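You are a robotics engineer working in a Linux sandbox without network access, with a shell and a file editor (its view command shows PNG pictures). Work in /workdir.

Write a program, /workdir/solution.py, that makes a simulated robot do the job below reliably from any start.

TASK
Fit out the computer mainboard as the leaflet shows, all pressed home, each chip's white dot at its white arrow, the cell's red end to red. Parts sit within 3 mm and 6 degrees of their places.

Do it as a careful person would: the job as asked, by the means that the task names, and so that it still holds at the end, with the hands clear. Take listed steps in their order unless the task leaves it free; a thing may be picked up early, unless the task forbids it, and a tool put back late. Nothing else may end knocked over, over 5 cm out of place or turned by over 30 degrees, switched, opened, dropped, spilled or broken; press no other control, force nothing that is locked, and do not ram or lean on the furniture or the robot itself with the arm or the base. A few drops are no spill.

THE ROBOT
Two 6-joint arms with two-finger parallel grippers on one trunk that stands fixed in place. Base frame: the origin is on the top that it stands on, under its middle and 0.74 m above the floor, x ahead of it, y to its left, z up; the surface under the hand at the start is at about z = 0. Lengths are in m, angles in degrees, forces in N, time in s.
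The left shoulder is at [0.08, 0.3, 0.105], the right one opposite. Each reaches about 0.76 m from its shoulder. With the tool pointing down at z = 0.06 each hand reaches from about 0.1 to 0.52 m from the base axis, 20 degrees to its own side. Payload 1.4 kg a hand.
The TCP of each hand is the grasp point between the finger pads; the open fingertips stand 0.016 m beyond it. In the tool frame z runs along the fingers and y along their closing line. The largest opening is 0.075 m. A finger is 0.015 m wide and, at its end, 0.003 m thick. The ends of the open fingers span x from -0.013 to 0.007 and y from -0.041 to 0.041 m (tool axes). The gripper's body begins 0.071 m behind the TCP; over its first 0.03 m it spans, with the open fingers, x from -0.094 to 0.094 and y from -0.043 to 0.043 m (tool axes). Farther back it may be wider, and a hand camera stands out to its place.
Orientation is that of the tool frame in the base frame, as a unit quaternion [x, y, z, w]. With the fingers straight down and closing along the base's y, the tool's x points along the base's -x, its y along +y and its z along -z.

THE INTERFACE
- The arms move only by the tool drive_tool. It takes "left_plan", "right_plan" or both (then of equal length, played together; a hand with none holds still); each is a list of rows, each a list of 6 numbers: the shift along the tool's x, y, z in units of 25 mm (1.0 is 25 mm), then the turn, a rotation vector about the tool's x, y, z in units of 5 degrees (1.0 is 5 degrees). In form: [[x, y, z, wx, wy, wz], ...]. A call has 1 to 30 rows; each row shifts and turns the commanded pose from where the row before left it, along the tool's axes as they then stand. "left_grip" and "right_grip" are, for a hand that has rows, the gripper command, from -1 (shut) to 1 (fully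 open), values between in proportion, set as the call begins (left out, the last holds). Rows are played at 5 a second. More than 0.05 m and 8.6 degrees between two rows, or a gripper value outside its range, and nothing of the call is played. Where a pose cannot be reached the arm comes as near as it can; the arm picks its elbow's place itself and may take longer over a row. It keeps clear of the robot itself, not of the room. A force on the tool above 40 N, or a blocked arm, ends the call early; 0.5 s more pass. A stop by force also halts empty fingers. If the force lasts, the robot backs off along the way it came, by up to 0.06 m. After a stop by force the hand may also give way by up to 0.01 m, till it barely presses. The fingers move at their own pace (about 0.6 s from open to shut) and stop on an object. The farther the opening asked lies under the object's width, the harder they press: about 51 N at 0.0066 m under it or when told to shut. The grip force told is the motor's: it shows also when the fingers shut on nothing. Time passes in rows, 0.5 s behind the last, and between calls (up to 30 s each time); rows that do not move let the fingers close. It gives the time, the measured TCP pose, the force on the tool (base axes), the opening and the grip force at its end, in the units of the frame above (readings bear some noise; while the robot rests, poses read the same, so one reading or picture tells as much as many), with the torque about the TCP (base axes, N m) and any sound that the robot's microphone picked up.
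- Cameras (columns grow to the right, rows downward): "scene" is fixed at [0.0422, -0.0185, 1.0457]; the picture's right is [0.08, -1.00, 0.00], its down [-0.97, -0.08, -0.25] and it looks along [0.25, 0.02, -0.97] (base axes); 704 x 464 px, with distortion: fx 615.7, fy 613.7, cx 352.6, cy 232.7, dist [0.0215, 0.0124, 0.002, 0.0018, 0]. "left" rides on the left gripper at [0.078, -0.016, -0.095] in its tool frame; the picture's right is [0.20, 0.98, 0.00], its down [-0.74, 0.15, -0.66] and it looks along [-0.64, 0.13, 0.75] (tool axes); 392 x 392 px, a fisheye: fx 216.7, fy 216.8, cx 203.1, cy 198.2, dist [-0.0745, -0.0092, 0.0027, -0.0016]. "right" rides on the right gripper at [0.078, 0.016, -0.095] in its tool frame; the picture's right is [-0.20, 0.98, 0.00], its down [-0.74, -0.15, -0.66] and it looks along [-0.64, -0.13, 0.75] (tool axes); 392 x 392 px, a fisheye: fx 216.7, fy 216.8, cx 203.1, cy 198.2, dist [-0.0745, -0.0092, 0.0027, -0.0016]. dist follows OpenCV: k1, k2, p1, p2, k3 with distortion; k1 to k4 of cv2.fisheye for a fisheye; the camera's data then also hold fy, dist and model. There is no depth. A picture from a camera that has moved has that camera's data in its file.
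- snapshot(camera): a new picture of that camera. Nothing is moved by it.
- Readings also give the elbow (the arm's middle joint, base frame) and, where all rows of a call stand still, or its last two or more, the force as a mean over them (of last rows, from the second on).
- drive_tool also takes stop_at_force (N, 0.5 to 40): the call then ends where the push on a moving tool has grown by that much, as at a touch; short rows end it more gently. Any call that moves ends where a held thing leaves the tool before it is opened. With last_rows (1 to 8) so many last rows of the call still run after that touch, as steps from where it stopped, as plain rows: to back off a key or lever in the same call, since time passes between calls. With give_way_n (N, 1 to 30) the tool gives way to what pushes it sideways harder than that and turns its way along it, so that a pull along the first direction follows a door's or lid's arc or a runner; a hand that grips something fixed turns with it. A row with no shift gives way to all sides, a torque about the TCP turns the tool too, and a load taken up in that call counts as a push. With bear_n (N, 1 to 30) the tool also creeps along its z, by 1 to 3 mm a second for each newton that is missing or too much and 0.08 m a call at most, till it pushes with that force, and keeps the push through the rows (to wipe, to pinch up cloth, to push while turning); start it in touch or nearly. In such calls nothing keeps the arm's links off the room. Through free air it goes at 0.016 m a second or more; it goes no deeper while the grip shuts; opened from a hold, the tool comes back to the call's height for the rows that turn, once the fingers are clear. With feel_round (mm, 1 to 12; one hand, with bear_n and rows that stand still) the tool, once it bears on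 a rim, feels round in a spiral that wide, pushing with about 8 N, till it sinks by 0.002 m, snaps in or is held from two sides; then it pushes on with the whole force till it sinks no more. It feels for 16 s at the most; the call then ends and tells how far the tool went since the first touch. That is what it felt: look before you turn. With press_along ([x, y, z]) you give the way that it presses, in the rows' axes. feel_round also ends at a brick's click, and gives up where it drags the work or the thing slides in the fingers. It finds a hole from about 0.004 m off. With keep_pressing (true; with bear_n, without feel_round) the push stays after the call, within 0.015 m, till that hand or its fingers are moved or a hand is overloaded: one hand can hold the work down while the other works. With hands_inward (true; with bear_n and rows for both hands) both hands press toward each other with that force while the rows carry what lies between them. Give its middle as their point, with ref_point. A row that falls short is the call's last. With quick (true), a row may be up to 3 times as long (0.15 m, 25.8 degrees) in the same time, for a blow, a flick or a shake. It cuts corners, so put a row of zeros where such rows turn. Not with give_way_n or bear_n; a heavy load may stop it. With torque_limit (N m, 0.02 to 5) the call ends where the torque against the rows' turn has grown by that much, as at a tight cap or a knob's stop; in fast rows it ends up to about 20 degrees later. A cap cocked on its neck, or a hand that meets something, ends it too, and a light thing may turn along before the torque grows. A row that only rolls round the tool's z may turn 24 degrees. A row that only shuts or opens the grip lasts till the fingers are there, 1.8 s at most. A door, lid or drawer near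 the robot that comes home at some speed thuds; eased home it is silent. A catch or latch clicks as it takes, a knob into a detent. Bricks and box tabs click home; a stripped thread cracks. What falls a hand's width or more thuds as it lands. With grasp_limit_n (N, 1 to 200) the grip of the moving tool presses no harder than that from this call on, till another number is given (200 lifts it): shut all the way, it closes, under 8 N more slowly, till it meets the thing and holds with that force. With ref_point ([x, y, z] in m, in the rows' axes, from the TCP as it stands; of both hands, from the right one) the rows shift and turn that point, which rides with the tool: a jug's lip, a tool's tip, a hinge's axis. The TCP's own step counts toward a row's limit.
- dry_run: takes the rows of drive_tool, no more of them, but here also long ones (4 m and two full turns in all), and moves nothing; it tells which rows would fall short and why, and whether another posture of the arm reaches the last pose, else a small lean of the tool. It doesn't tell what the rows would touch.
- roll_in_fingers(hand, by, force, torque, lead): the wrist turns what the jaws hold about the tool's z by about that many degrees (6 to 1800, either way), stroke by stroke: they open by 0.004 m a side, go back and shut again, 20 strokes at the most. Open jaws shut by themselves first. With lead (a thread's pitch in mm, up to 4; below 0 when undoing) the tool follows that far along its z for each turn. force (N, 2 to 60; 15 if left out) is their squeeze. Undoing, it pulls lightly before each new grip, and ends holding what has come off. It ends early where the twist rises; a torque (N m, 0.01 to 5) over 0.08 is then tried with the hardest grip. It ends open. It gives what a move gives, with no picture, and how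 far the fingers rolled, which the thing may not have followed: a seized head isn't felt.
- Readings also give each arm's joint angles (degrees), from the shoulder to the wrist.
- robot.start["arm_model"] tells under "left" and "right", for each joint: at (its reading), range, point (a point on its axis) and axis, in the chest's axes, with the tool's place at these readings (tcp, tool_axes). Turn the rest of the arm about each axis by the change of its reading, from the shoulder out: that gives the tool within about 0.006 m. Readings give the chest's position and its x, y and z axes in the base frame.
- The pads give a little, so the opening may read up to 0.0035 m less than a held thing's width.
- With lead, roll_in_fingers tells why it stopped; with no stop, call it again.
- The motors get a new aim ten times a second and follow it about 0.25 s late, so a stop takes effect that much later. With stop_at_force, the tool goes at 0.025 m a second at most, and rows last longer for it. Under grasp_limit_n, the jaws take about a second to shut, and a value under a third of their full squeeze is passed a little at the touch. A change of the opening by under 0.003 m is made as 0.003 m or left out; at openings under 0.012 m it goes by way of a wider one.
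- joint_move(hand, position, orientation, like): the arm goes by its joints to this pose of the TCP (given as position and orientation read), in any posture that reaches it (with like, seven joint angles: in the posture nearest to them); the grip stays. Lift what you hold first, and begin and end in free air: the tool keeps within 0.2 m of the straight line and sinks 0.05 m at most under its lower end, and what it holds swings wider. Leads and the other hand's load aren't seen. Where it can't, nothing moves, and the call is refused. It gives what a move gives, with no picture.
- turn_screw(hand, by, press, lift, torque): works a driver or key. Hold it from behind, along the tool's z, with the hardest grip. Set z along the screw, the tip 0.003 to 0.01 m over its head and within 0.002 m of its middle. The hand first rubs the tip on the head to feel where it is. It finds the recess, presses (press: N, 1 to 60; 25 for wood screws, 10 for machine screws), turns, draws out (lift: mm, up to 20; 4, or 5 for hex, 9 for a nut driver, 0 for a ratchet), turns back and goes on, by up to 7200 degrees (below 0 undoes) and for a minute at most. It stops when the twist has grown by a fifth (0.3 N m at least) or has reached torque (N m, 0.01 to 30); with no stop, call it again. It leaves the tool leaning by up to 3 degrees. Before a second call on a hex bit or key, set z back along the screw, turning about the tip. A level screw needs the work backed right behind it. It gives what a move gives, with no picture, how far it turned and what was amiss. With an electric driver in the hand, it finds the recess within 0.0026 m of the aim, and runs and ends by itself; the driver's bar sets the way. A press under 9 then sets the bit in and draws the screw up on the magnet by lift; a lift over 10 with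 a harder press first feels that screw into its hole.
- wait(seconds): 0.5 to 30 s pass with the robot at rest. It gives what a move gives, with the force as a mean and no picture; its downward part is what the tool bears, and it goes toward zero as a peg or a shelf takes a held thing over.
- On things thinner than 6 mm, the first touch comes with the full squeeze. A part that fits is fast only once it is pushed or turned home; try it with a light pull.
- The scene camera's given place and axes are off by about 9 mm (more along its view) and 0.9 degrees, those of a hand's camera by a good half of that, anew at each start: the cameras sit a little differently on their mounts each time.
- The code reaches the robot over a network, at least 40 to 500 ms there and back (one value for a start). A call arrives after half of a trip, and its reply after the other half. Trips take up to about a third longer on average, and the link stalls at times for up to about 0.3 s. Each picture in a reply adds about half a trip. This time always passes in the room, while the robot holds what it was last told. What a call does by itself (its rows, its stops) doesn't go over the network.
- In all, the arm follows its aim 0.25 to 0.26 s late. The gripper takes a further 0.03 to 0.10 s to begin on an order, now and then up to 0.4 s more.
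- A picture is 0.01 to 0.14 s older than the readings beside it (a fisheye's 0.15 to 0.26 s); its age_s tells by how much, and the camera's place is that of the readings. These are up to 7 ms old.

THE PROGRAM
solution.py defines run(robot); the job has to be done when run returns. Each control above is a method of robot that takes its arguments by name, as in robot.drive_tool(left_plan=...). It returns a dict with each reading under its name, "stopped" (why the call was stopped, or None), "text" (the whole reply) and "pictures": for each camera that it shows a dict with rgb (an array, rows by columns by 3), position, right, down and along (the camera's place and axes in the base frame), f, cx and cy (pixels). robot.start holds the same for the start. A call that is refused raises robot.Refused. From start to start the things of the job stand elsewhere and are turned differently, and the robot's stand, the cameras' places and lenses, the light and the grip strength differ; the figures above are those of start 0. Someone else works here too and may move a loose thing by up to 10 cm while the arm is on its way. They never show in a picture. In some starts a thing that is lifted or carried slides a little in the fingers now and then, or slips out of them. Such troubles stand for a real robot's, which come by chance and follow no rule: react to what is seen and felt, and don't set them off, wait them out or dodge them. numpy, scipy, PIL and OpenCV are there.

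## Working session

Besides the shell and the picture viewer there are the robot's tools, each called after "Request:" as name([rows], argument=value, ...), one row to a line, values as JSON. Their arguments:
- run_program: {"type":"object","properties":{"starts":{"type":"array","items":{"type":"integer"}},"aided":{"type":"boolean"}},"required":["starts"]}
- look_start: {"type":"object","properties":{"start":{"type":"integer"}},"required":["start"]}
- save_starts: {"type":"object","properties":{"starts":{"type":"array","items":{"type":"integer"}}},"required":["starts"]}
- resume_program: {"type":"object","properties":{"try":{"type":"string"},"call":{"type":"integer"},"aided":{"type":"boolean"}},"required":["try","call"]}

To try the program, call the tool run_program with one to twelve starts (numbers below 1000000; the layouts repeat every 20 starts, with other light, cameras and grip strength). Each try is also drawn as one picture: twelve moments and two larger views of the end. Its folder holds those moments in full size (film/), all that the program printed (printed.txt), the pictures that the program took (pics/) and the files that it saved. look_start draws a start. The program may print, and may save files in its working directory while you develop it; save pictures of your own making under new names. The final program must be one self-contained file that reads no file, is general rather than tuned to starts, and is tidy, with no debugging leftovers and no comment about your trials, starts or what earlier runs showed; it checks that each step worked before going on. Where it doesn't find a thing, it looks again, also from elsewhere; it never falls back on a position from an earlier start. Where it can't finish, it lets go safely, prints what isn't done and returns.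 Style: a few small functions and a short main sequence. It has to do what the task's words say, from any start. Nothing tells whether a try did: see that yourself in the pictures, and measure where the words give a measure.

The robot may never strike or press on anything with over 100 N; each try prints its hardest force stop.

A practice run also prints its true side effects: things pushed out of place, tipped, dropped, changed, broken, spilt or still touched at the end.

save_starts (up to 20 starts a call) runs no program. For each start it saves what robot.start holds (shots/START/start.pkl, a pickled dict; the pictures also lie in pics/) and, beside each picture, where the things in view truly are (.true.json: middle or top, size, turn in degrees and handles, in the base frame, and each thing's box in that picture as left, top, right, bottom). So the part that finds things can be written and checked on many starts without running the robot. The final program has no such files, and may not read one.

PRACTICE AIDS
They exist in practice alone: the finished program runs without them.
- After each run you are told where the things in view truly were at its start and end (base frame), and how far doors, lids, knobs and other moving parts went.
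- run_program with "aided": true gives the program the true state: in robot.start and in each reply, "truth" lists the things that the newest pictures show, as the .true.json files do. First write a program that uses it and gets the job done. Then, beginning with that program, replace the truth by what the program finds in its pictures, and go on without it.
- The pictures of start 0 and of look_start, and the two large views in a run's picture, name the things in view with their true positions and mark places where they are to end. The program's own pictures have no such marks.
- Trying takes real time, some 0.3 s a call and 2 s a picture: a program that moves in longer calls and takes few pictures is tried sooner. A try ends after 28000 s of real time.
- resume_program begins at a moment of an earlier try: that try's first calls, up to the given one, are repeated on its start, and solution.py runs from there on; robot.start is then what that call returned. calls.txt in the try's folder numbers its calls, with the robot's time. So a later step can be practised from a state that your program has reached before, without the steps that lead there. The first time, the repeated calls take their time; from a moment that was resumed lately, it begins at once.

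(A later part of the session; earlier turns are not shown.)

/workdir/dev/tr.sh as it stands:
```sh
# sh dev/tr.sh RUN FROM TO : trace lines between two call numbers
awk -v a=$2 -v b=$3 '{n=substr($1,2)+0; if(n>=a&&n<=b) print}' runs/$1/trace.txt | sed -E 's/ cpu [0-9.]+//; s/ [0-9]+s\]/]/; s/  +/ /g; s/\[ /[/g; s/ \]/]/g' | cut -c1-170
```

Request:
run_program(starts=[42,45,52,53,58,40,47,59,43,57,48,54], aided=true)

```text
start 42: the program ran to its end; ended at 1210 s after 800 calls; force stops 0; side effects: none; picture: runs/015_start42/film.png
truly, at the start (base frame, m): processor chip middle [0.393, 0.158, 0.024], turned -90.0 degrees; video chip middle [0.323, 0.246, 0.024], turned -90.0 degrees; clock crystal middle [0.253, 0.246, 0.024], turned -90.0 degrees; red-spot program chip middle [0.323, 0.158, 0.024], turned -90.0 degrees; blue-spot program chip middle [0.393, 0.246, 0.024], turned -90.0 degrees; sound chip middle [0.463, 0.158, 0.024], turned -90.0 degrees; port chip middle [0.463, 0.246, 0.024], turned -90.0 degrees; port chip middle [0.253, 0.158, 0.024], turned 90.0 degrees; clock cell middle [0.477, -0.309, 0.027], turned -90.0 degrees; ceramic fuse middle [0.482, -0.394, 0.026], turned -90.0 degrees; modulator can middle [0.291, -0.436, 0.023], turned -39.0 degrees; memory module middle [0.243, -0.329, 0.024], turned -90.0 degrees; memory module middle [0.282, -0.329, 0.024], turned -90.0 degrees; memory module middle [0.321, -0.329, 0.024], turned -90.0 degrees; memory module middle [0.36, -0.329, 0.024], turned -90.0 degrees; heat sink middle [0.395, -0.457, 0.016], turned -93.0 degrees
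truly, at the end (base frame, m): processor chip middle [0.411, 0.034, 0.033], turned -90.0 degrees; video chip middle [0.411, -0.044, 0.033], turned -90.0 degrees; clock crystal middle [0.411, -0.104, 0.033], turned -90.0 degrees; red-spot program chip middle [0.363, 0.042, 0.033], turned -90.0 degrees; blue-spot program chip middle [0.363, -0.018, 0.033], turned -90.0 degrees; sound chip middle [0.363, -0.078, 0.033], turned -90.0 degrees; port chip middle [0.315, 0.034, 0.033], turned -90.0 degrees; port chip middle [0.315, -0.044, 0.033], turned -90.0 degrees; clock cell middle [0.415, -0.142, 0.038], turned -90.0 degrees; ceramic fuse middle [0.313, -0.097, 0.038], turned -90.0 degrees; modulator can middle [0.421, -0.193, 0.041], turned -90.0 degrees; memory module middle [0.362, -0.168, 0.039], turned -90.0 degrees; memory module middle [0.34, -0.169, 0.039], turned -90.0 degrees; memory module middle [0.318, -0.169, 0.039], turned -89.0 degrees; memory module middle [0.296, -0.169, 0.039], turned -90.0 degrees; heat sink middle [0.411, -0.044, 0.043], turned -90.0 degrees
processor top press 79
clock crystal top press 149
cell top press 533
heat sink top press 721
heat sink top press 742
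heat sink: it does not snap in [764]
All parts are fitted.
calls 800 looks 135 time 1210 cpu 59 dry 40

start 45: the program ran to its end; ended at 848 s after 548 calls; force stops 0; side effects: none; picture: runs/015_start45/film.png
truly, at the start (base frame, m): processor chip middle [0.393, 0.158, 0.024], turned -90.0 degrees; video chip middle [0.323, 0.246, 0.024], turned -90.0 degrees; clock crystal middle [0.253, 0.246, 0.024], turned -90.0 degrees; red-spot program chip middle [0.323, 0.158, 0.024], turned -90.0 degrees; blue-spot program chip middle [0.393, 0.246, 0.024], turned -90.0 degrees; sound chip middle [0.463, 0.158, 0.024], turned -90.0 degrees; port chip middle [0.463, 0.246, 0.024], turned -90.0 degrees; port chip middle [0.253, 0.158, 0.024], turned 90.0 degrees; clock cell middle [0.477, -0.309, 0.027], turned -90.0 degrees; ceramic fuse middle [0.482, -0.394, 0.026], turned -90.0 degrees; modulator can middle [0.358, -0.438, 0.023], turned 118.0 degrees; memory module middle [0.243, -0.329, 0.024], turned -90.0 degrees; memory module middle [0.282, -0.329, 0.024], turned -90.0 degrees; memory module middle [0.321, -0.329, 0.024], turned -90.0 degrees; memory module middle [0.36, -0.329, 0.024], turned -90.0 degrees; heat sink middle [0.187, -0.409, 0.01], turned -74.0 degrees
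truly, at the end (base frame, m): processor chip middle [0.411, 0.034, 0.033], turned -90.0 degrees; video chip middle [0.411, -0.044, 0.033], turned -90.0 degrees; clock crystal middle [0.411, -0.104, 0.033], turned -90.0 degrees; red-spot program chip middle [0.363, 0.042, 0.033], turned -90.0 degrees; blue-spot program chip middle [0.363, -0.018, 0.033], turned -90.0 degrees; sound chip middle [0.363, -0.078, 0.033], turned -90.0 degrees; port chip middle [0.315, -0.044, 0.033], turned -90.0 degrees; port chip middle [0.315, 0.034, 0.033], turned -90.0 degrees; clock cell middle [0.415, -0.142, 0.039], turned -90.0 degrees; ceramic fuse middle [0.313, -0.097, 0.038], turned -90.0 degrees; modulator can middle [0.421, -0.193, 0.041], turned -89.0 degrees; memory module middle [0.362, -0.169, 0.039], turned -90.0 degrees; memory module middle [0.34, -0.169, 0.039], turned -90.0 degrees; memory module middle [0.318, -0.169, 0.039], turned -90.0 degrees; memory module middle [0.296, -0.169, 0.039], turned -90.0 degrees; heat sink middle [0.187, -0.409, 0.01], turned -74.0 degrees
video chip top press 107
clock crystal top press 143
heat sink: no way to take hold of it [547]
heat sink: no way to take hold of it [547]
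Not fitted: heat sink
calls 548 looks 99 time 848 cpu 42 dry 45

start 52: the program ran to its end; ended at 861 s after 650 calls; force stops 0; side effects: none; picture: runs/015_start52/film.png
truly, at the start (base frame, m): processor chip middle [0.393, 0.308, 0.024], turned -90.0 degrees; video chip middle [0.323, 0.396, 0.024], turned -90.0 degrees; clock crystal middle [0.253, 0.396, 0.024], turned -90.0 degrees; red-spot program chip middle [0.323, 0.308, 0.024], turned -90.0 degrees; blue-spot program chip middle [0.393, 0.396, 0.024], turned -90.0 degrees; sound chip middle [0.463, 0.308, 0.024], turned -90.0 degrees; port chip middle [0.463, 0.396, 0.024], turned -90.0 degrees; port chip middle [0.253, 0.308, 0.024], turned 90.0 degrees; clock cell middle [0.477, -0.159, 0.027], turned -90.0 degrees; ceramic fuse middle [0.482, -0.244, 0.026], turned -90.0 degrees; modulator can middle [0.188, -0.053, 0.009], turned -166.0 degrees; memory module middle [0.243, -0.179, 0.024], turned -90.0 degrees; memory module middle [0.282, -0.179, 0.024], turned -90.0 degrees; memory module middle [0.321, -0.179, 0.024], turned -90.0 degrees; memory module middle [0.36, -0.179, 0.024], turned -90.0 degrees; heat sink middle [0.358, -0.303, 0.017], turned 47.0 degrees
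truly, at the end (base frame, m): processor chip middle [0.411, 0.184, 0.033], turned -90.0 degrees; video chip middle [0.411, 0.106, 0.033], turned -90.0 degrees; clock crystal middle [0.411, 0.046, 0.033], turned -90.0 degrees; red-spot program chip middle [0.363, 0.192, 0.033], turned -90.0 degrees; blue-spot program chip middle [0.363, 0.132, 0.033], turned -90.0 degrees; sound chip middle [0.363, 0.072, 0.033], turned -90.0 degrees; port chip middle [0.315, 0.184, 0.033], turned -90.0 degrees; port chip middle [0.315, 0.106, 0.033], turned -90.0 degrees; clock cell middle [0.415, 0.008, 0.039], turned -90.0 degrees; ceramic fuse middle [0.313, 0.053, 0.038], turned -90.0 degrees; modulator can middle [0.421, -0.043, 0.041], turned -90.0 degrees; memory module middle [0.362, -0.019, 0.039], turned -90.0 degrees; memory module middle [0.318, -0.019, 0.039], turned -90.0 degrees; memory module middle [0.34, -0.019, 0.039], turned -90.0 degrees; memory module middle [0.296, -0.019, 0.039], turned -90.0 degrees; heat sink middle [0.411, 0.106, 0.043], turned 90.0 degrees
heat sink: it no longer lies where it was seen [601]
All parts are fitted.
calls 650 looks 114 time 861 cpu 49 dry 58

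start 53: the program ran to its end; ended at 949 s after 623 calls; force stops 0; side effects: none; picture: runs/015_start53/film.png
truly, at the start (base frame, m): processor chip middle [0.343, 0.158, 0.024], turned -90.0 degrees; video chip middle [0.273, 0.246, 0.024], turned -90.0 degrees; clock crystal middle [0.203, 0.246, 0.024], turned -90.0 degrees; red-spot program chip middle [0.273, 0.158, 0.024], turned -90.0 degrees; blue-spot program chip middle [0.343, 0.246, 0.024], turned -90.0 degrees; sound chip middle [0.413, 0.158, 0.024], turned -90.0 degrees; port chip middle [0.413, 0.246, 0.024], turned -90.0 degrees; port chip middle [0.203, 0.158, 0.024], turned 90.0 degrees; clock cell middle [0.427, -0.309, 0.027], turned -90.0 degrees; ceramic fuse middle [0.432, -0.394, 0.026], turned -90.0 degrees; modulator can middle [0.299, -0.455, 0.017], turned -51.0 degrees; memory module middle [0.193, -0.329, 0.024], turned -90.0 degrees; memory module middle [0.232, -0.329, 0.024], turned -90.0 degrees; memory module middle [0.271, -0.329, 0.024], turned -90.0 degrees; memory module middle [0.31, -0.329, 0.024], turned -90.0 degrees; heat sink middle [0.355, -0.356, 0.023], turned 151.0 degrees
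truly, at the end (base frame, m): processor chip middle [0.361, 0.034, 0.033], turned -90.0 degrees; video chip middle [0.361, -0.044, 0.033], turned -90.0 degrees; clock crystal middle [0.361, -0.104, 0.033], turned -90.0 degrees; red-spot program chip middle [0.313, 0.042, 0.033], turned -90.0 degrees; blue-spot program chip middle [0.313, -0.018, 0.033], turned -90.0 degrees; sound chip middle [0.313, -0.078, 0.033], turned -90.0 degrees; port chip middle [0.265, 0.034, 0.033], turned -90.0 degrees; port chip middle [0.265, -0.044, 0.033], turned -90.0 degrees; clock cell middle [0.365, -0.142, 0.039], turned -90.0 degrees; ceramic fuse middle [0.263, -0.097, 0.038], turned -90.0 degrees; modulator can middle [0.371, -0.193, 0.041], turned -90.0 degrees; memory module middle [0.312, -0.17, 0.039], turned -90.0 degrees; memory module middle [0.268, -0.169, 0.039], turned -90.0 degrees; memory module middle [0.29, -0.169, 0.039], turned -90.0 degrees; memory module middle [0.246, -0.169, 0.039], turned -90.0 degrees; heat sink middle [0.361, -0.044, 0.043], turned -90.0 degrees
All parts are fitted.
calls 623 looks 99 time 949 cpu 45 dry 89

start 58: the program ran to its end; ended at 817 s after 605 calls; force stops 0; side effects: none; picture: runs/015_start58/film.png
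truly, at the start (base frame, m): processor chip middle [0.393, 0.258, 0.024], turned -90.0 degrees; video chip middle [0.323, 0.346, 0.024], turned -90.0 degrees; clock crystal middle [0.253, 0.346, 0.024], turned -90.0 degrees; red-spot program chip middle [0.323, 0.258, 0.024], turned -90.0 degrees; blue-spot program chip middle [0.393, 0.346, 0.024], turned -90.0 degrees; sound chip middle [0.463, 0.258, 0.024], turned -90.0 degrees; port chip middle [0.463, 0.346, 0.024], turned -90.0 degrees; port chip middle [0.253, 0.258, 0.024], turned 90.0 degrees; clock cell middle [0.477, -0.209, 0.027], turned -90.0 degrees; ceramic fuse middle [0.482, -0.294, 0.026], turned -90.0 degrees; modulator can middle [0.305, -0.317, 0.023], turned 87.0 degrees; memory module middle [0.243, -0.229, 0.024], turned -90.0 degrees; memory module middle [0.282, -0.229, 0.024], turned -90.0 degrees; memory module middle [0.321, -0.229, 0.024], turned -90.0 degrees; memory module middle [0.36, -0.229, 0.024], turned -90.0 degrees; heat sink middle [0.517, -0.354, 0.009], turned 45.0 degrees
truly, at the end (base frame, m): processor chip middle [0.411, 0.134, 0.033], turned -90.0 degrees; video chip middle [0.411, 0.056, 0.033], turned -90.0 degrees; clock crystal middle [0.411, -0.004, 0.033], turned -90.0 degrees; red-spot program chip middle [0.363, 0.142, 0.033], turned -90.0 degrees; blue-spot program chip middle [0.363, 0.082, 0.033], turned -90.0 degrees; sound chip middle [0.363, 0.022, 0.033], turned -90.0 degrees; port chip middle [0.315, 0.056, 0.033], turned -90.0 degrees; port chip middle [0.315, 0.134, 0.033], turned -90.0 degrees; clock cell middle [0.415, -0.042, 0.038], turned -89.0 degrees; ceramic fuse middle [0.313, 0.003, 0.038], turned -89.0 degrees; modulator can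 middle [0.421, -0.093, 0.041], turned -89.0 degrees; memory module middle [0.34, -0.069, 0.039], turned -90.0 degrees; memory module middle [0.318, -0.069, 0.039], turned -90.0 degrees; memory module middle [0.362, -0.069, 0.039], turned -90.0 degrees; memory module middle [0.296, -0.069, 0.039], turned -90.0 degrees; heat sink middle [0.411, 0.056, 0.043], turned 91.0 degrees
All parts are fitted.
calls 605 looks 103 time 817 cpu 43 dry 50

start 40: the program ran to its end; ended at 960 s after 723 calls; force stops 0; side effects: none; picture: runs/015_start40/film.png
truly, at the start (base frame, m): processor chip middle [0.393, 0.258, 0.024], turned -90.0 degrees; video chip middle [0.323, 0.346, 0.024], turned -90.0 degrees; clock crystal middle [0.253, 0.346, 0.024], turned -90.0 degrees; red-spot program chip middle [0.323, 0.258, 0.024], turned -90.0 degrees; blue-spot program chip middle [0.393, 0.346, 0.024], turned -90.0 degrees; sound chip middle [0.463, 0.258, 0.024], turned -90.0 degrees; port chip middle [0.463, 0.346, 0.024], turned -90.0 degrees; port chip middle [0.253, 0.258, 0.024], turned 90.0 degrees; clock cell middle [0.477, -0.209, 0.027], turned -90.0 degrees; ceramic fuse middle [0.482, -0.294, 0.026], turned -90.0 degrees; modulator can middle [0.394, -0.345, 0.021], turned -175.0 degrees; memory module middle [0.243, -0.229, 0.024], turned -90.0 degrees; memory module middle [0.282, -0.229, 0.024], turned -90.0 degrees; memory module middle [0.321, -0.229, 0.024], turned -90.0 degrees; memory module middle [0.36, -0.229, 0.024], turned -90.0 degrees; heat sink middle [0.195, -0.231, 0.016], turned -139.0 degrees
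truly, at the end (base frame, m): processor chip middle [0.411, 0.134, 0.033], turned -90.0 degrees; video chip middle [0.411, 0.056, 0.033], turned -90.0 degrees; clock crystal middle [0.411, -0.004, 0.033], turned -90.0 degrees; red-spot program chip middle [0.363, 0.142, 0.033], turned -90.0 degrees; blue-spot program chip middle [0.363, 0.082, 0.033], turned -90.0 degrees; sound chip middle [0.363, 0.022, 0.033], turned -90.0 degrees; port chip middle [0.315, 0.134, 0.033], turned -90.0 degrees; port chip middle [0.315, 0.056, 0.033], turned -90.0 degrees; clock cell middle [0.415, -0.042, 0.038], turned -90.0 degrees; ceramic fuse middle [0.313, 0.003, 0.038], turned -90.0 degrees; modulator can middle [0.421, -0.093, 0.041], turned -90.0 degrees; memory module middle [0.362, -0.069, 0.039], turned -90.0 degrees; memory module middle [0.34, -0.069, 0.039], turned -90.0 degrees; memory module middle [0.318, -0.069, 0.039], turned -90.0 degrees; memory module middle [0.296, -0.069, 0.039], turned -90.0 degrees; heat sink middle [0.411, 0.056, 0.043], turned -90.0 degrees
video chip top press 105
clock crystal top press 153
sound chip top press 255
left port chip top press 363
All parts are fitted.
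calls 723 looks 123 time 960 cpu 57 dry 57

start 47: the program ran to its end; ended at 898 s after 659 calls; force stops 0; side effects: none; picture: runs/015_start47/film.png
truly, at the start (base frame, m): processor chip middle [0.393, 0.258, 0.024], turned -90.0 degrees; video chip middle [0.323, 0.346, 0.024], turned -90.0 degrees; clock crystal middle [0.253, 0.346, 0.024], turned -90.0 degrees; red-spot program chip middle [0.323, 0.258, 0.024], turned -90.0 degrees; blue-spot program chip middle [0.393, 0.346, 0.024], turned -90.0 degrees; sound chip middle [0.463, 0.258, 0.024], turned -90.0 degrees; port chip middle [0.463, 0.346, 0.024], turned -90.0 degrees; port chip middle [0.253, 0.258, 0.024], turned 90.0 degrees; clock cell middle [0.477, -0.209, 0.027], turned -90.0 degrees; ceramic fuse middle [0.482, -0.294, 0.026], turned -90.0 degrees; modulator can middle [0.263, -0.321, 0.023], turned 101.0 degrees; memory module middle [0.243, -0.229, 0.024], turned -90.0 degrees; memory module middle [0.282, -0.229, 0.024], turned -90.0 degrees; memory module middle [0.321, -0.229, 0.024], turned -90.0 degrees; memory module middle [0.36, -0.229, 0.024], turned -90.0 degrees; heat sink middle [0.525, -0.296, 0.01], turned 84.0 degrees
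truly, at the end (base frame, m): processor chip middle [0.411, 0.134, 0.033], turned -90.0 degrees; video chip middle [0.411, 0.056, 0.033], turned -90.0 degrees; clock crystal middle [0.411, -0.004, 0.033], turned -91.0 degrees; red-spot program chip middle [0.363, 0.142, 0.033], turned -90.0 degrees; blue-spot program chip middle [0.363, 0.082, 0.033], turned -91.0 degrees; sound chip middle [0.363, 0.022, 0.033], turned -90.0 degrees; port chip middle [0.315, 0.134, 0.033], turned -90.0 degrees; port chip middle [0.315, 0.056, 0.033], turned -90.0 degrees; clock cell middle [0.415, -0.042, 0.039], turned -90.0 degrees; ceramic fuse middle [0.313, 0.003, 0.038], turned -90.0 degrees; modulator can middle [0.421, -0.093, 0.041], turned -90.0 degrees; memory module middle [0.318, -0.069, 0.039], turned -90.0 degrees; memory module middle [0.362, -0.069, 0.039], turned -90.0 degrees; memory module middle [0.34, -0.069, 0.039], turned -90.0 degrees; memory module middle [0.296, -0.069, 0.039], turned -90.0 degrees; heat sink middle [0.411, 0.056, 0.043], turned -90.0 degrees
All parts are fitted.
calls 659 looks 118 time 898 cpu 67 dry 67

start 59: the program ran to its end; ended at 772 s after 563 calls; force stops 0; side effects: none; picture: runs/015_start59/film.png
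truly, at the start (base frame, m): processor chip middle [0.393, 0.258, 0.024], turned -90.0 degrees; video chip middle [0.323, 0.346, 0.024], turned -90.0 degrees; clock crystal middle [0.253, 0.346, 0.024], turned -90.0 degrees; red-spot program chip middle [0.323, 0.258, 0.024], turned -90.0 degrees; blue-spot program chip middle [0.393, 0.346, 0.024], turned -90.0 degrees; sound chip middle [0.463, 0.258, 0.024], turned -90.0 degrees; port chip middle [0.463, 0.346, 0.024], turned -90.0 degrees; port chip middle [0.253, 0.258, 0.024], turned 90.0 degrees; clock cell middle [0.477, -0.209, 0.027], turned -90.0 degrees; ceramic fuse middle [0.482, -0.294, 0.026], turned -90.0 degrees; modulator can middle [0.364, -0.347, 0.021], turned -129.0 degrees; memory module middle [0.243, -0.229, 0.024], turned -90.0 degrees; memory module middle [0.282, -0.229, 0.024], turned -90.0 degrees; memory module middle [0.321, -0.229, 0.024], turned -90.0 degrees; memory module middle [0.36, -0.229, 0.024], turned -90.0 degrees; heat sink middle [0.458, -0.364, 0.016], turned 57.0 degrees
truly, at the end (base frame, m): processor chip middle [0.411, 0.134, 0.033], turned -90.0 degrees; video chip middle [0.411, 0.056, 0.033], turned -90.0 degrees; clock crystal middle [0.411, -0.004, 0.033], turned -91.0 degrees; red-spot program chip middle [0.363, 0.142, 0.033], turned -90.0 degrees; blue-spot program chip middle [0.363, 0.082, 0.033], turned -90.0 degrees; sound chip middle [0.363, 0.022, 0.033], turned -90.0 degrees; port chip middle [0.315, 0.134, 0.033], turned -90.0 degrees; port chip middle [0.315, 0.056, 0.033], turned -90.0 degrees; clock cell middle [0.415, -0.042, 0.038], turned -90.0 degrees; ceramic fuse middle [0.313, 0.003, 0.038], turned -90.0 degrees; modulator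 can middle [0.421, -0.093, 0.041], turned -90.0 degrees; memory module middle [0.362, -0.069, 0.039], turned -90.0 degrees; memory module middle [0.34, -0.069, 0.039], turned -90.0 degrees; memory module middle [0.318, -0.069, 0.039], turned -90.0 degrees; memory module middle [0.296, -0.069, 0.039], turned -90.0 degrees; heat sink middle [0.411, 0.056, 0.043], turned -90.0 degrees
All parts are fitted.
calls 563 looks 114 time 772 cpu 55 dry 47

start 43: the program ran to its end; ended at 921 s after 672 calls; force stops 0; side effects: none; picture: runs/015_start43/film.png
truly, at the start (base frame, m): processor chip middle [0.393, 0.258, 0.024], turned -90.0 degrees; video chip middle [0.323, 0.346, 0.024], turned -90.0 degrees; clock crystal middle [0.253, 0.346, 0.024], turned -90.0 degrees; red-spot program chip middle [0.323, 0.258, 0.024], turned -90.0 degrees; blue-spot program chip middle [0.393, 0.346, 0.024], turned -90.0 degrees; sound chip middle [0.463, 0.258, 0.024], turned -90.0 degrees; port chip middle [0.463, 0.346, 0.024], turned -90.0 degrees; port chip middle [0.253, 0.258, 0.024], turned 90.0 degrees; clock cell middle [0.477, -0.209, 0.027], turned -90.0 degrees; ceramic fuse middle [0.482, -0.294, 0.026], turned -90.0 degrees; modulator can middle [0.451, -0.401, 0.012], turned -131.0 degrees; memory module middle [0.243, -0.229, 0.024], turned -90.0 degrees; memory module middle [0.282, -0.229, 0.024], turned -90.0 degrees; memory module middle [0.321, -0.229, 0.024], turned -90.0 degrees; memory module middle [0.36, -0.229, 0.024], turned -90.0 degrees; heat sink middle [0.263, -0.325, 0.021], turned -105.0 degrees
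truly, at the end (base frame, m): processor chip middle [0.411, 0.134, 0.033], turned -90.0 degrees; video chip middle [0.411, 0.056, 0.033], turned -90.0 degrees; clock crystal middle [0.411, -0.004, 0.033], turned -90.0 degrees; red-spot program chip middle [0.363, 0.142, 0.033], turned -90.0 degrees; blue-spot program chip middle [0.363, 0.082, 0.033], turned -90.0 degrees; sound chip middle [0.363, 0.022, 0.033], turned -90.0 degrees; port chip middle [0.315, 0.134, 0.033], turned -90.0 degrees; port chip middle [0.315, 0.056, 0.033], turned -90.0 degrees; clock cell middle [0.415, -0.042, 0.038], turned -90.0 degrees; ceramic fuse middle [0.313, 0.003, 0.038], turned -90.0 degrees; modulator can middle [0.421, -0.093, 0.041], turned -91.0 degrees; memory module middle [0.362, -0.069, 0.039], turned -90.0 degrees; memory module middle [0.34, -0.069, 0.039], turned -90.0 degrees; memory module middle [0.318, -0.069, 0.039], turned -90.0 degrees; memory module middle [0.296, -0.069, 0.039], turned -90.0 degrees; heat sink middle [0.411, 0.056, 0.043], turned 90.0 degrees
sound chip top press 223
All parts are fitted.
calls 672 looks 116 time 921 cpu 55 dry 54

start 57: the program ran to its end; ended at 962 s after 717 calls; force stops 0; side effects: none; picture: runs/015_start57/film.png
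truly, at the start (base frame, m): processor chip middle [0.343, 0.258, 0.024], turned -90.0 degrees; video chip middle [0.273, 0.346, 0.024], turned -90.0 degrees; clock crystal middle [0.203, 0.346, 0.024], turned -90.0 degrees; red-spot program chip middle [0.273, 0.258, 0.024], turned -90.0 degrees; blue-spot program chip middle [0.343, 0.346, 0.024], turned -90.0 degrees; sound chip middle [0.413, 0.258, 0.024], turned -90.0 degrees; port chip middle [0.413, 0.346, 0.024], turned -90.0 degrees; port chip middle [0.203, 0.258, 0.024], turned 90.0 degrees; clock cell middle [0.427, -0.209, 0.027], turned -90.0 degrees; ceramic fuse middle [0.432, -0.294, 0.026], turned -90.0 degrees; modulator can middle [0.352, -0.363, 0.018], turned 2.0 degrees; memory module middle [0.193, -0.229, 0.024], turned -90.0 degrees; memory module middle [0.232, -0.229, 0.024], turned -90.0 degrees; memory module middle [0.271, -0.229, 0.024], turned -90.0 degrees; memory module middle [0.31, -0.229, 0.024], turned -90.0 degrees; heat sink middle [0.368, -0.209, 0.023], turned -90.0 degrees
truly, at the end (base frame, m): processor chip middle [0.361, 0.134, 0.033], turned -91.0 degrees; video chip middle [0.361, 0.056, 0.033], turned -91.0 degrees; clock crystal middle [0.361, -0.004, 0.033], turned -91.0 degrees; red-spot program chip middle [0.313, 0.142, 0.033], turned -90.0 degrees; blue-spot program chip middle [0.313, 0.082, 0.033], turned -90.0 degrees; sound chip middle [0.313, 0.022, 0.033], turned -91.0 degrees; port chip middle [0.265, 0.134, 0.033], turned -90.0 degrees; port chip middle [0.265, 0.056, 0.033], turned -90.0 degrees; clock cell middle [0.365, -0.042, 0.038], turned -90.0 degrees; ceramic fuse middle [0.263, 0.003, 0.038], turned -91.0 degrees; modulator can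 middle [0.371, -0.093, 0.041], turned -89.0 degrees; memory module middle [0.29, -0.068, 0.039], turned -90.0 degrees; memory module middle [0.312, -0.069, 0.039], turned -90.0 degrees; memory module middle [0.268, -0.068, 0.039], turned -90.0 degrees; memory module middle [0.246, -0.069, 0.039], turned -90.0 degrees; heat sink middle [0.361, 0.056, 0.043], turned -90.0 degrees
All parts are fitted.
calls 717 looks 116 time 962 cpu 54 dry 78

start 48: the program ran to its end; ended at 956 s after 691 calls; force stops 0; side effects: none; picture: runs/015_start48/film.png
truly, at the start (base frame, m): processor chip middle [0.393, 0.258, 0.024], turned -90.0 degrees; video chip middle [0.323, 0.346, 0.024], turned -90.0 degrees; clock crystal middle [0.253, 0.346, 0.024], turned -90.0 degrees; red-spot program chip middle [0.323, 0.258, 0.024], turned -90.0 degrees; blue-spot program chip middle [0.393, 0.346, 0.024], turned -90.0 degrees; sound chip middle [0.463, 0.258, 0.024], turned -90.0 degrees; port chip middle [0.463, 0.346, 0.024], turned -90.0 degrees; port chip middle [0.253, 0.258, 0.024], turned 90.0 degrees; clock cell middle [0.477, -0.209, 0.027], turned -90.0 degrees; ceramic fuse middle [0.482, -0.294, 0.026], turned -90.0 degrees; modulator can middle [0.404, -0.275, 0.027], turned -81.0 degrees; memory module middle [0.243, -0.229, 0.024], turned -90.0 degrees; memory module middle [0.282, -0.229, 0.024], turned -90.0 degrees; memory module middle [0.321, -0.229, 0.024], turned -90.0 degrees; memory module middle [0.36, -0.229, 0.024], turned -90.0 degrees; heat sink middle [0.282, -0.36, 0.01], turned 10.0 degrees
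truly, at the end (base frame, m): processor chip middle [0.411, 0.134, 0.033], turned -90.0 degrees; clock crystal middle [0.411, -0.004, 0.033], turned -90.0 degrees; blue-spot program chip middle [0.363, 0.082, 0.033], turned -90.0 degrees; sound chip middle [0.363, 0.022, 0.033], turned -90.0 degrees; port chip middle [0.315, 0.056, 0.033], turned -90.0 degrees; port chip middle [0.315, 0.134, 0.033], turned -90.0 degrees; clock cell middle [0.415, -0.042, 0.038], turned -90.0 degrees; ceramic fuse middle [0.313, 0.003, 0.038], turned -90.0 degrees; modulator can middle [0.421, -0.093, 0.041], turned -90.0 degrees; memory module middle [0.362, -0.069, 0.039], turned -90.0 degrees; memory module middle [0.34, -0.069, 0.039], turned -90.0 degrees; memory module middle [0.318, -0.069, 0.039], turned -90.0 degrees; memory module middle [0.296, -0.069, 0.039], turned -90.0 degrees; heat sink middle [0.411, 0.056, 0.043], turned 90.0 degrees; monitor plug middle [0.351, 0.503, 0.006], turned -90.0 degrees; monitor plug middle [0.351, 0.545, 0.006], turned -90.0 degrees
All parts are fitted.
calls 691 looks 121 time 956 cpu 54 dry 49

start 54: the program ran to its end; ended at 1144 s after 662 calls; force stops 0; side effects: none; picture: runs/015_start54/film.png
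truly, at the start (base frame, m): processor chip middle [0.393, 0.258, 0.024], turned -90.0 degrees; video chip middle [0.323, 0.346, 0.024], turned -90.0 degrees; clock crystal middle [0.253, 0.346, 0.024], turned -90.0 degrees; red-spot program chip middle [0.323, 0.258, 0.024], turned -90.0 degrees; blue-spot program chip middle [0.393, 0.346, 0.024], turned -90.0 degrees; sound chip middle [0.463, 0.258, 0.024], turned -90.0 degrees; port chip middle [0.463, 0.346, 0.024], turned -90.0 degrees; port chip middle [0.253, 0.258, 0.024], turned 90.0 degrees; clock cell middle [0.477, -0.209, 0.027], turned -90.0 degrees; ceramic fuse middle [0.482, -0.294, 0.026], turned -90.0 degrees; modulator can middle [0.345, -0.349, 0.019], turned 39.0 degrees; memory module middle [0.243, -0.229, 0.024], turned -90.0 degrees; memory module middle [0.282, -0.229, 0.024], turned -90.0 degrees; memory module middle [0.321, -0.229, 0.024], turned -90.0 degrees; memory module middle [0.36, -0.229, 0.024], turned -90.0 degrees; heat sink middle [0.256, -0.307, 0.023], turned -21.0 degrees
truly, at the end (base frame, m): processor chip middle [0.411, 0.134, 0.033], turned -89.0 degrees; video chip middle [0.411, 0.056, 0.033], turned -90.0 degrees; clock crystal middle [0.411, -0.004, 0.033], turned -89.0 degrees; red-spot program chip middle [0.363, 0.142, 0.033], turned -89.0 degrees; blue-spot program chip middle [0.363, 0.082, 0.033], turned -90.0 degrees; sound chip middle [0.363, 0.022, 0.033], turned -90.0 degrees; port chip middle [0.315, 0.134, 0.033], turned -89.0 degrees; port chip middle [0.315, 0.056, 0.033], turned -90.0 degrees; clock cell middle [0.415, -0.042, 0.038], turned -90.0 degrees; ceramic fuse middle [0.313, 0.003, 0.038], turned -90.0 degrees; modulator can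 middle [0.421, -0.093, 0.041], turned -90.0 degrees; memory module middle [0.318, -0.069, 0.039], turned -90.0 degrees; memory module middle [0.34, -0.069, 0.039], turned -90.0 degrees; memory module middle [0.362, -0.069, 0.039], turned -90.0 degrees; memory module middle [0.296, -0.069, 0.039], turned -90.0 degrees; heat sink middle [0.411, 0.056, 0.043], turned -90.0 degrees
All parts are fitted.
calls 662 looks 111 time 1143 cpu 47 dry 57
```

```bash
cd /workdir && wc -l src/* && sh dev/tr.sh 015_start45 520 560 | cut -c1-260 | head -60
```

```text
  176 src/a_geom.py
  130 src/b_model.py
  164 src/c_region.py
  173 src/c_vision.py
  275 src/d_arm.py
  186 src/e_plan.py
  370 src/f_job.py
 1474 total
[520] settle n=1 [-0.16 -0.56 -0.14 -0.11 -0.21 0.08]
[521] look 94 r [49. -120. 65.] corr [0. -0.1 -0.1 0. -0. -0.1] fit 0.73 
[521] in hand [-0.22 -0.06 0.29 -0.01 -0.1 -0.08] ['0.99/217', '0.99/218'] o 42.9
[533] settle n=12 [0.04 0.46 0.65 -0.18 -0.1 -0.13]
[534] set_on True n=13 [0.16 0.68 3.88 -0.06 -0.32 0.33]
[535] press [0.74 0.16 0.68 -0.18 -0.09 0.26] F [2.1 0.2 7.9] o 42.9
[536] press [1.15 0.1 -0.9 -0.29 -0.09 0.32] F [0.4 -0. 16.1] o 42.9
[537] TEXT heard: snap
[537] press [0.73 -0.39 -2.62 -0.53 0.25 0.22] F [-4.6 -1.6 21.2] o 42.9
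[538] press [0.15 -0.32 0.07 -0.41 0.14 0.04] F [-2.2 -0.4 1.4] o 42.9
[541] look 95 r [49. -119. 80.] corr [0.3 0.1 -0.3 -0. -0. -0.] fit 0.72 
[541] quality modulator [0.31]
[541] ===== heat sink
[543] look 96 r [165. -241. 85.] corr [-1. 0.1 0.2 0. 0.1 0.] fit 0.76 
[545] look 97 r [168. -245. 85.] corr [-0.1 0.4 0.1 0. -0. -0.] fit 0.74 
[547] look 98 r [171. -254. 85.] corr [0.2 0.3 0.3 0.1 -0.1 0.1] fit 0.54 
[547] lying heat sink (185.2 -248.5 21.9 yaw 76 tilt 146) q 0.71
[547] measured q 0.45 0.06/4 (185.0 -245.0 17.4 yaw -94 tilt 141)
[547] measured q 0.63 0.11/43 (186.6 -248.6 22.0 yaw 73 tilt 147)
[547] measured q 0.00 0.00/0 (186.7 -246.9 280.7 yaw 76 tilt 91)
[547] measured q -0.79 0.06/71 (188.8 -249.0 23.1 yaw 77 tilt 33)
[547] measured q 0.47 0.39/70 (185.3 -249.8 22.6 yaw 81 tilt 92)
[547] measured q 0.47 0.40/72 (185.8 -250.0 22.0 yaw 81 tilt 92)
[547] measured q 0.49 0.38/60 (188.9 -250.4 24.5 yaw 82 tilt 92)
[547] measured q 0.57 0.30/42 (182.2 -249.5 19.5 yaw 81 tilt 92)
[547] inspect True 0.30/42 (185.8 -250.0 22.0 yaw 81 tilt 92)
[547] TROUBLE no way to take hold of it
[547] ===== heat sink
[547] TROUBLE no way to take hold of it
[547] ===== parking
[547] ===== parking
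```

```bash
cd /workdir && cat src/e_plan.py
```

```text
# ---------------------------------------------------------------- parts, and how to take hold of them

# A pair of faces to pinch: their middle, the tool's yaw (0: closing along y), the width, and how far beyond
# that middle the fingertips go at best and at least.
Faces = namedtuple('Faces', 'middle yaw width deepest shallowest')
Grip = namedtuple('Grip', 'T width cost')  # the tool's pose in the part's axes
HALF_TURN, HOVER, GAPE, DICE = pose(rz=180), 35, 10, np.random.default_rng(0)
ON_REST, LOOSE = spread_of(1.2, 1.2, 0.1, 0.1, 0.1, 1.2), spread_of(2, 2, 1.5, 2.5, 2.5, 2.5)
# how the mat's rests and racks hold a part of each kind
RESTS = {'chip': [pose(x, y, 28.8) for x, y in ((30, 232.3), (-40, 320.3), (-110, 320.3), (-40, 232.3),
                                                (30, 320.3), (100, 232.3), (100, 320.3), (-110, 232.3))],
         'memory': [pose(-1 - 39.08 * i, -255.7, 14, ry=-3.57) @ pose(z=21) for i in range(4)],
         'fuse': [pose(118.3, -320.9, 27.3)], 'cell': [pose(114.7, -235.5, 26.9)]}


class Part(Thing):
    """A thing to be fitted at one of its homes, from where it is clear of its socket `rise` mm higher up."""

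    def __init__(self, name, kind, solids, homes, rise, faces, needs=None):
        super().__init__(solids)
        self.name, self.kind, self.homes, self.rise, self.faces, self.needs = name, kind, homes, rise, faces, needs
        self.looks, self.last, self.spread, self.views, self.done, self.setbacks = Looks(self, 400), None, None, [], False, 0
        self.shiny = solids[0].mirror and kind != 'sink'

    def lay(self, T, spread=None):
        """Note where it lies; a spread says that this is measured well enough for gripping."""
        if self.kind in ('cell', 'fuse') and abs(T[2, 1]) < 0.8:
            T = T @ pose(ry=np.degrees(np.arctan2(T[2, 0], T[2, 2])))
        self.T, self.last, self.spread = T, T, spread

    @property
    def pivot(self):
        return pose(*carry(self.last, self.middle[None])[0])


class Scene:
    """All that is known to be on the table."""

    def __init__(self):
        self.fixed, self.arms = [Thing(shape(), pose()) for shape in (board_shape, bench_shape, room_shape)], []
        self.parts = [Part(name, 'chip', chip_shape(length, width, *paint), [pose(x, y, 37)], 4.2,
                           [Faces((0, 0, -2), 90, 2 * width + 2.2, 2.2, -0.6), Faces((0, 0, -2.2), 0, 2 * length, 2, -0.6)])
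                      for name, (x, y, length, width, *paint) in CHIPS.items()]
        self.parts += [Part(f'memory module {i + 1}', 'memory', memory_shape(), [pose(x, -95, 49)], 5.6,
                            [Faces((-1.25, 0, -7), 90, 3.8, 3, -1)]) for i, x in enumerate(MEMORY_SLOTS)]
        fuse, sink = pose(-50, -23, 37.8), pose(48, 30, 51)
        self.parts += [
            Part('fuse', 'fuse', fuse_shape(), [fuse, fuse @ HALF_TURN], 3.5, [Faces((0, 0, 0), 90, 5.4, 3, 1.2)]),
            Part('cell', 'cell', cell_shape(), [pose(52.1, -68.1, 38.2)], 9.2,
                 [Faces((0, 0, 0), 0, 24, -2, -4.5), Faces((0, 0, 0), 90, 14.6, 3, 1.4)]),
            Part('modulator', 'can', modulator_shape(), [pose(54.1, -119.25, 51.8)], 5,
                 [Faces((-5, 0, -9.5), 0, 43.4, 3, -3), Faces((0, 6, -9.5), 90, 27.5, 3, -3)]),
            Part('heat sink', 'sink', sink_shape(), [sink, sink @ HALF_TURN], 4.5,
                 [Faces((0, 0, -7), 90, 19.2, 3, -2), Faces((0, 0, -14), 0, 57, 3, 0), Faces((0, 0, -4.5), 0, 51.8, 3, -3)],
                 needs=self.parts[1])]

    def known(self, but=None):
        return self.fixed + [part for part in self.parts if part.T is not None and part is not but]

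    def landmarks(self):
        return self.fixed + [part for part in self.parts if part.T is not None and part.spread is not None and not part.shiny]


def slant(T):
    """How far a tool's pose is from pointing straight down."""
    return np.degrees(np.arccos(np.clip(-T[2, 2], -1, 1)))


def grips_on(part, T):
    """The grips from above on a part at the pose T, each as a row from deep to shallow; setbacks shuffle their costs."""
    for (rank, faces), flip, lean in product(enumerate(part.faces), (0, 180), range(-176, 184, 4)):
        G = pose(*faces.middle) @ upright(0, 0, 0, faces.yaw + flip, lean)
        if slant(T @ G) < 50:
            cost = 12 * rank + 0.5 * slant(T @ G) + DICE.normal() * 5 * max(part.setbacks - 1, 0)
            yield [Grip(G @ pose(z=depth - TIP), faces.width, cost + 3 * (faces.deepest - depth))
                   for depth in np.arange(faces.deepest, faces.shallowest - 0.1, -0.4)]


def reaches(arm, T, grip, pressing=False):
    """Whether the arm can hold a part at the pose T and above it, with some joint travel to spare."""
    joints = arm.joints_for(T @ grip.T, 3)
    if joints is None or joints[2] < arm.STRETCHED:
        return False
    if pressing and not arm.allows(joints + arm.push(joints, inv(grip.T)[:3, 3], 25), 0.5):
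        return False
    return arm.joints_for(pose(z=20) @ T @ grip.T, 1.5) is not None


def has_room(arm, part, T, grip):
    """Whether the hand can come down on a part at the pose T and shut without meeting anything else."""
    things, H = arm.surroundings(part), T @ grip.T
    way = np.array([approach(H, by) for by in (0, 10, 22)])
    return (hand_room(way[:1], grip.width, things, most=6.0)[0] > 0.8
            and hand_room(way[:1], grip.width + 4, [part.at(T)], most=6.0)[0] > 0
            and hand_room(way, grip.width + GAPE, things, most=6.0).min() > 0.8)


def folds_clear(arm, H):
    """Whether the arm keeps clear of the robot's body with the tool at the pose H and above it."""
    postures = (arm.joints_for(approach(H, by)) for by in (0, HOVER))
    return all(joints is None or arm.folds_clear(joints) for joints in postures)


def approach(H, by):
    """The tool's pose H drawn back upward, in the plane of the finger pads."""
    up = H[2, :3] * [1, 0, 1]
    return H @ pose(*by * up / norm(up))


def deepest_grip(arm, part, row, places):
    grip = next((grip for grip in row if all(has_room(arm, part, T, grip) for T in places)), None)
    return grip if grip and all(folds_clear(arm, T @ grip.T) for T in places) else None


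def direct_plans(arms, part, T):
    """The ways to take a part from the pose T straight home, as arm, grip and home; the better ones first."""
    options = [(row[0].cost + slant(home @ row[0].T), row, home) for row in grips_on(part, T) for home in part.homes
               if slant(home @ row[0].T) < 41]
    for (cost, row, home), arm in product(sorted(options, key=lambda option: option[0]), arms):
        if reaches(arm, home, row[0], True) and reaches(arm, T, row[0]):
            grip = deepest_grip(arm, part, row, (T, home))
            if grip:
                yield cost + grip.cost - row[0].cost, arm, grip, home


def topple(T):
    """0 for a part that is upright, 1 on its side, 2 upside down."""
    return int(T[2, 2] < 0.6) + int(T[2, 2] < -0.6)


def takings(arms, part, T):
    """The arms and rows of grips by which a part can be taken from the pose T."""
    for row, arm in product(sorted(grips_on(part, T), key=lambda row: row[0].cost), arms):
        if reaches(arm, T, row[0]) and has_room(arm, part, T, row[-1]):
            yield arm, row


def leads_on(arms, part, T):
    """Whether a part at the pose T can go straight home or, if it lies toppled, be turned up further."""
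    if topple(T):
        return any(slant(part.homes[0] @ row[0].T) < 90 * topple(T) - 28 for _, row in takings(arms, part, T))
    return any(direct_plans(arms, part, T))


def free_spots(arm, part, face):
    """Poses, on the given face and with any yaw, in which the part can lie on bare mat or table; near ones first."""
    lying_so, n = face @ pose(*-part.middle), 2000
    corners = carry(lying_so, part.corners)
    footprint = np.array(list(product(np.linspace(-1, 1, 9), np.linspace(-1, 1, 9), [0]))) * (abs(corners).max(0) + 11)
    spots = poses(np.c_[DICE.uniform((-215, -380), (125, 380), (n, 2)), np.zeros((n, 3)), DICE.uniform(-180, 180, n)])
    heights = skyline(arm.surroundings(part))(carry(spots, footprint))
    spots[:, 2, 3] = heights.max(1) - corners[:, 2].min()
    from_feet = np.min([norm(spots[:, :2, 3] - other.foot, axis=1) for other in arm.scene.arms], 0)
    spots = spots[(np.ptp(heights, axis=1) < 0.5) & (heights.max(1) < MAT_TOP + 1) & (from_feet > 225)]
    return spots[np.argsort(norm(spots[:, :2, 3] - part.last[:2, 3] / 2, axis=1) - 6 * spots[:, 2, 3])] @ lying_so


def tipped(part, spot, grip, by):
    """The part's pose over a spot, tipped about the closing line so that the tool leans less."""
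    axis = pose(*part.middle - grip.T[:3, 3]) @ grip.T
    T = min((spot @ about(axis, [0, 0, 0, 0, way * by, 0]) for way in (-1, 1)), key=lambda T: slant(T @ grip.T))
    return pose(z=carry(spot, part.corners)[:, 2].min() - carry(T, part.corners)[:, 2].min()) @ T


def staging_plans(arms, part):
    """Ways to set a part down so that the job can go on from there: arm, grip and pose."""
    rows, now = list(takings(arms, part, part.T)), topple(part.T)
    onward = [(face, by) for by in (0, 12, 24) for face in FACES if topple(face) < max(now, 1)]
    for (face, by), (arm, row) in product(onward + [(face, 0) for face in FACES if 0 < topple(face) == now], rows):
        if slant(tipped(part, face, row[0], by) @ row[0].T) < 42:
            spots = [(spot, tipped(part, spot, row[0], by)) for spot in free_spots(arm, part, face)[:80]]
            for spot, T in [(spot, T) for spot, T in spots if reaches(arm, T, row[0])][:12]:
                grip = deepest_grip(arm, part, row, (part.T, T))
                if grip and leads_on(arms, part, spot):
                    yield arm, grip, T


def plan(arms, part):
    """The arm, the grip, and the pose to bring the part to: its home, or else a spot on the way there."""
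    direct = [way for _, way in zip(range(4), direct_plans(arms, part, part.T))]
    way = min(direct, key=lambda way: way[0])[1:] if direct else next(staging_plans(arms, part), None)
    if way is None:
        raise DeadEnd('no way to take hold of it')
    return way
```

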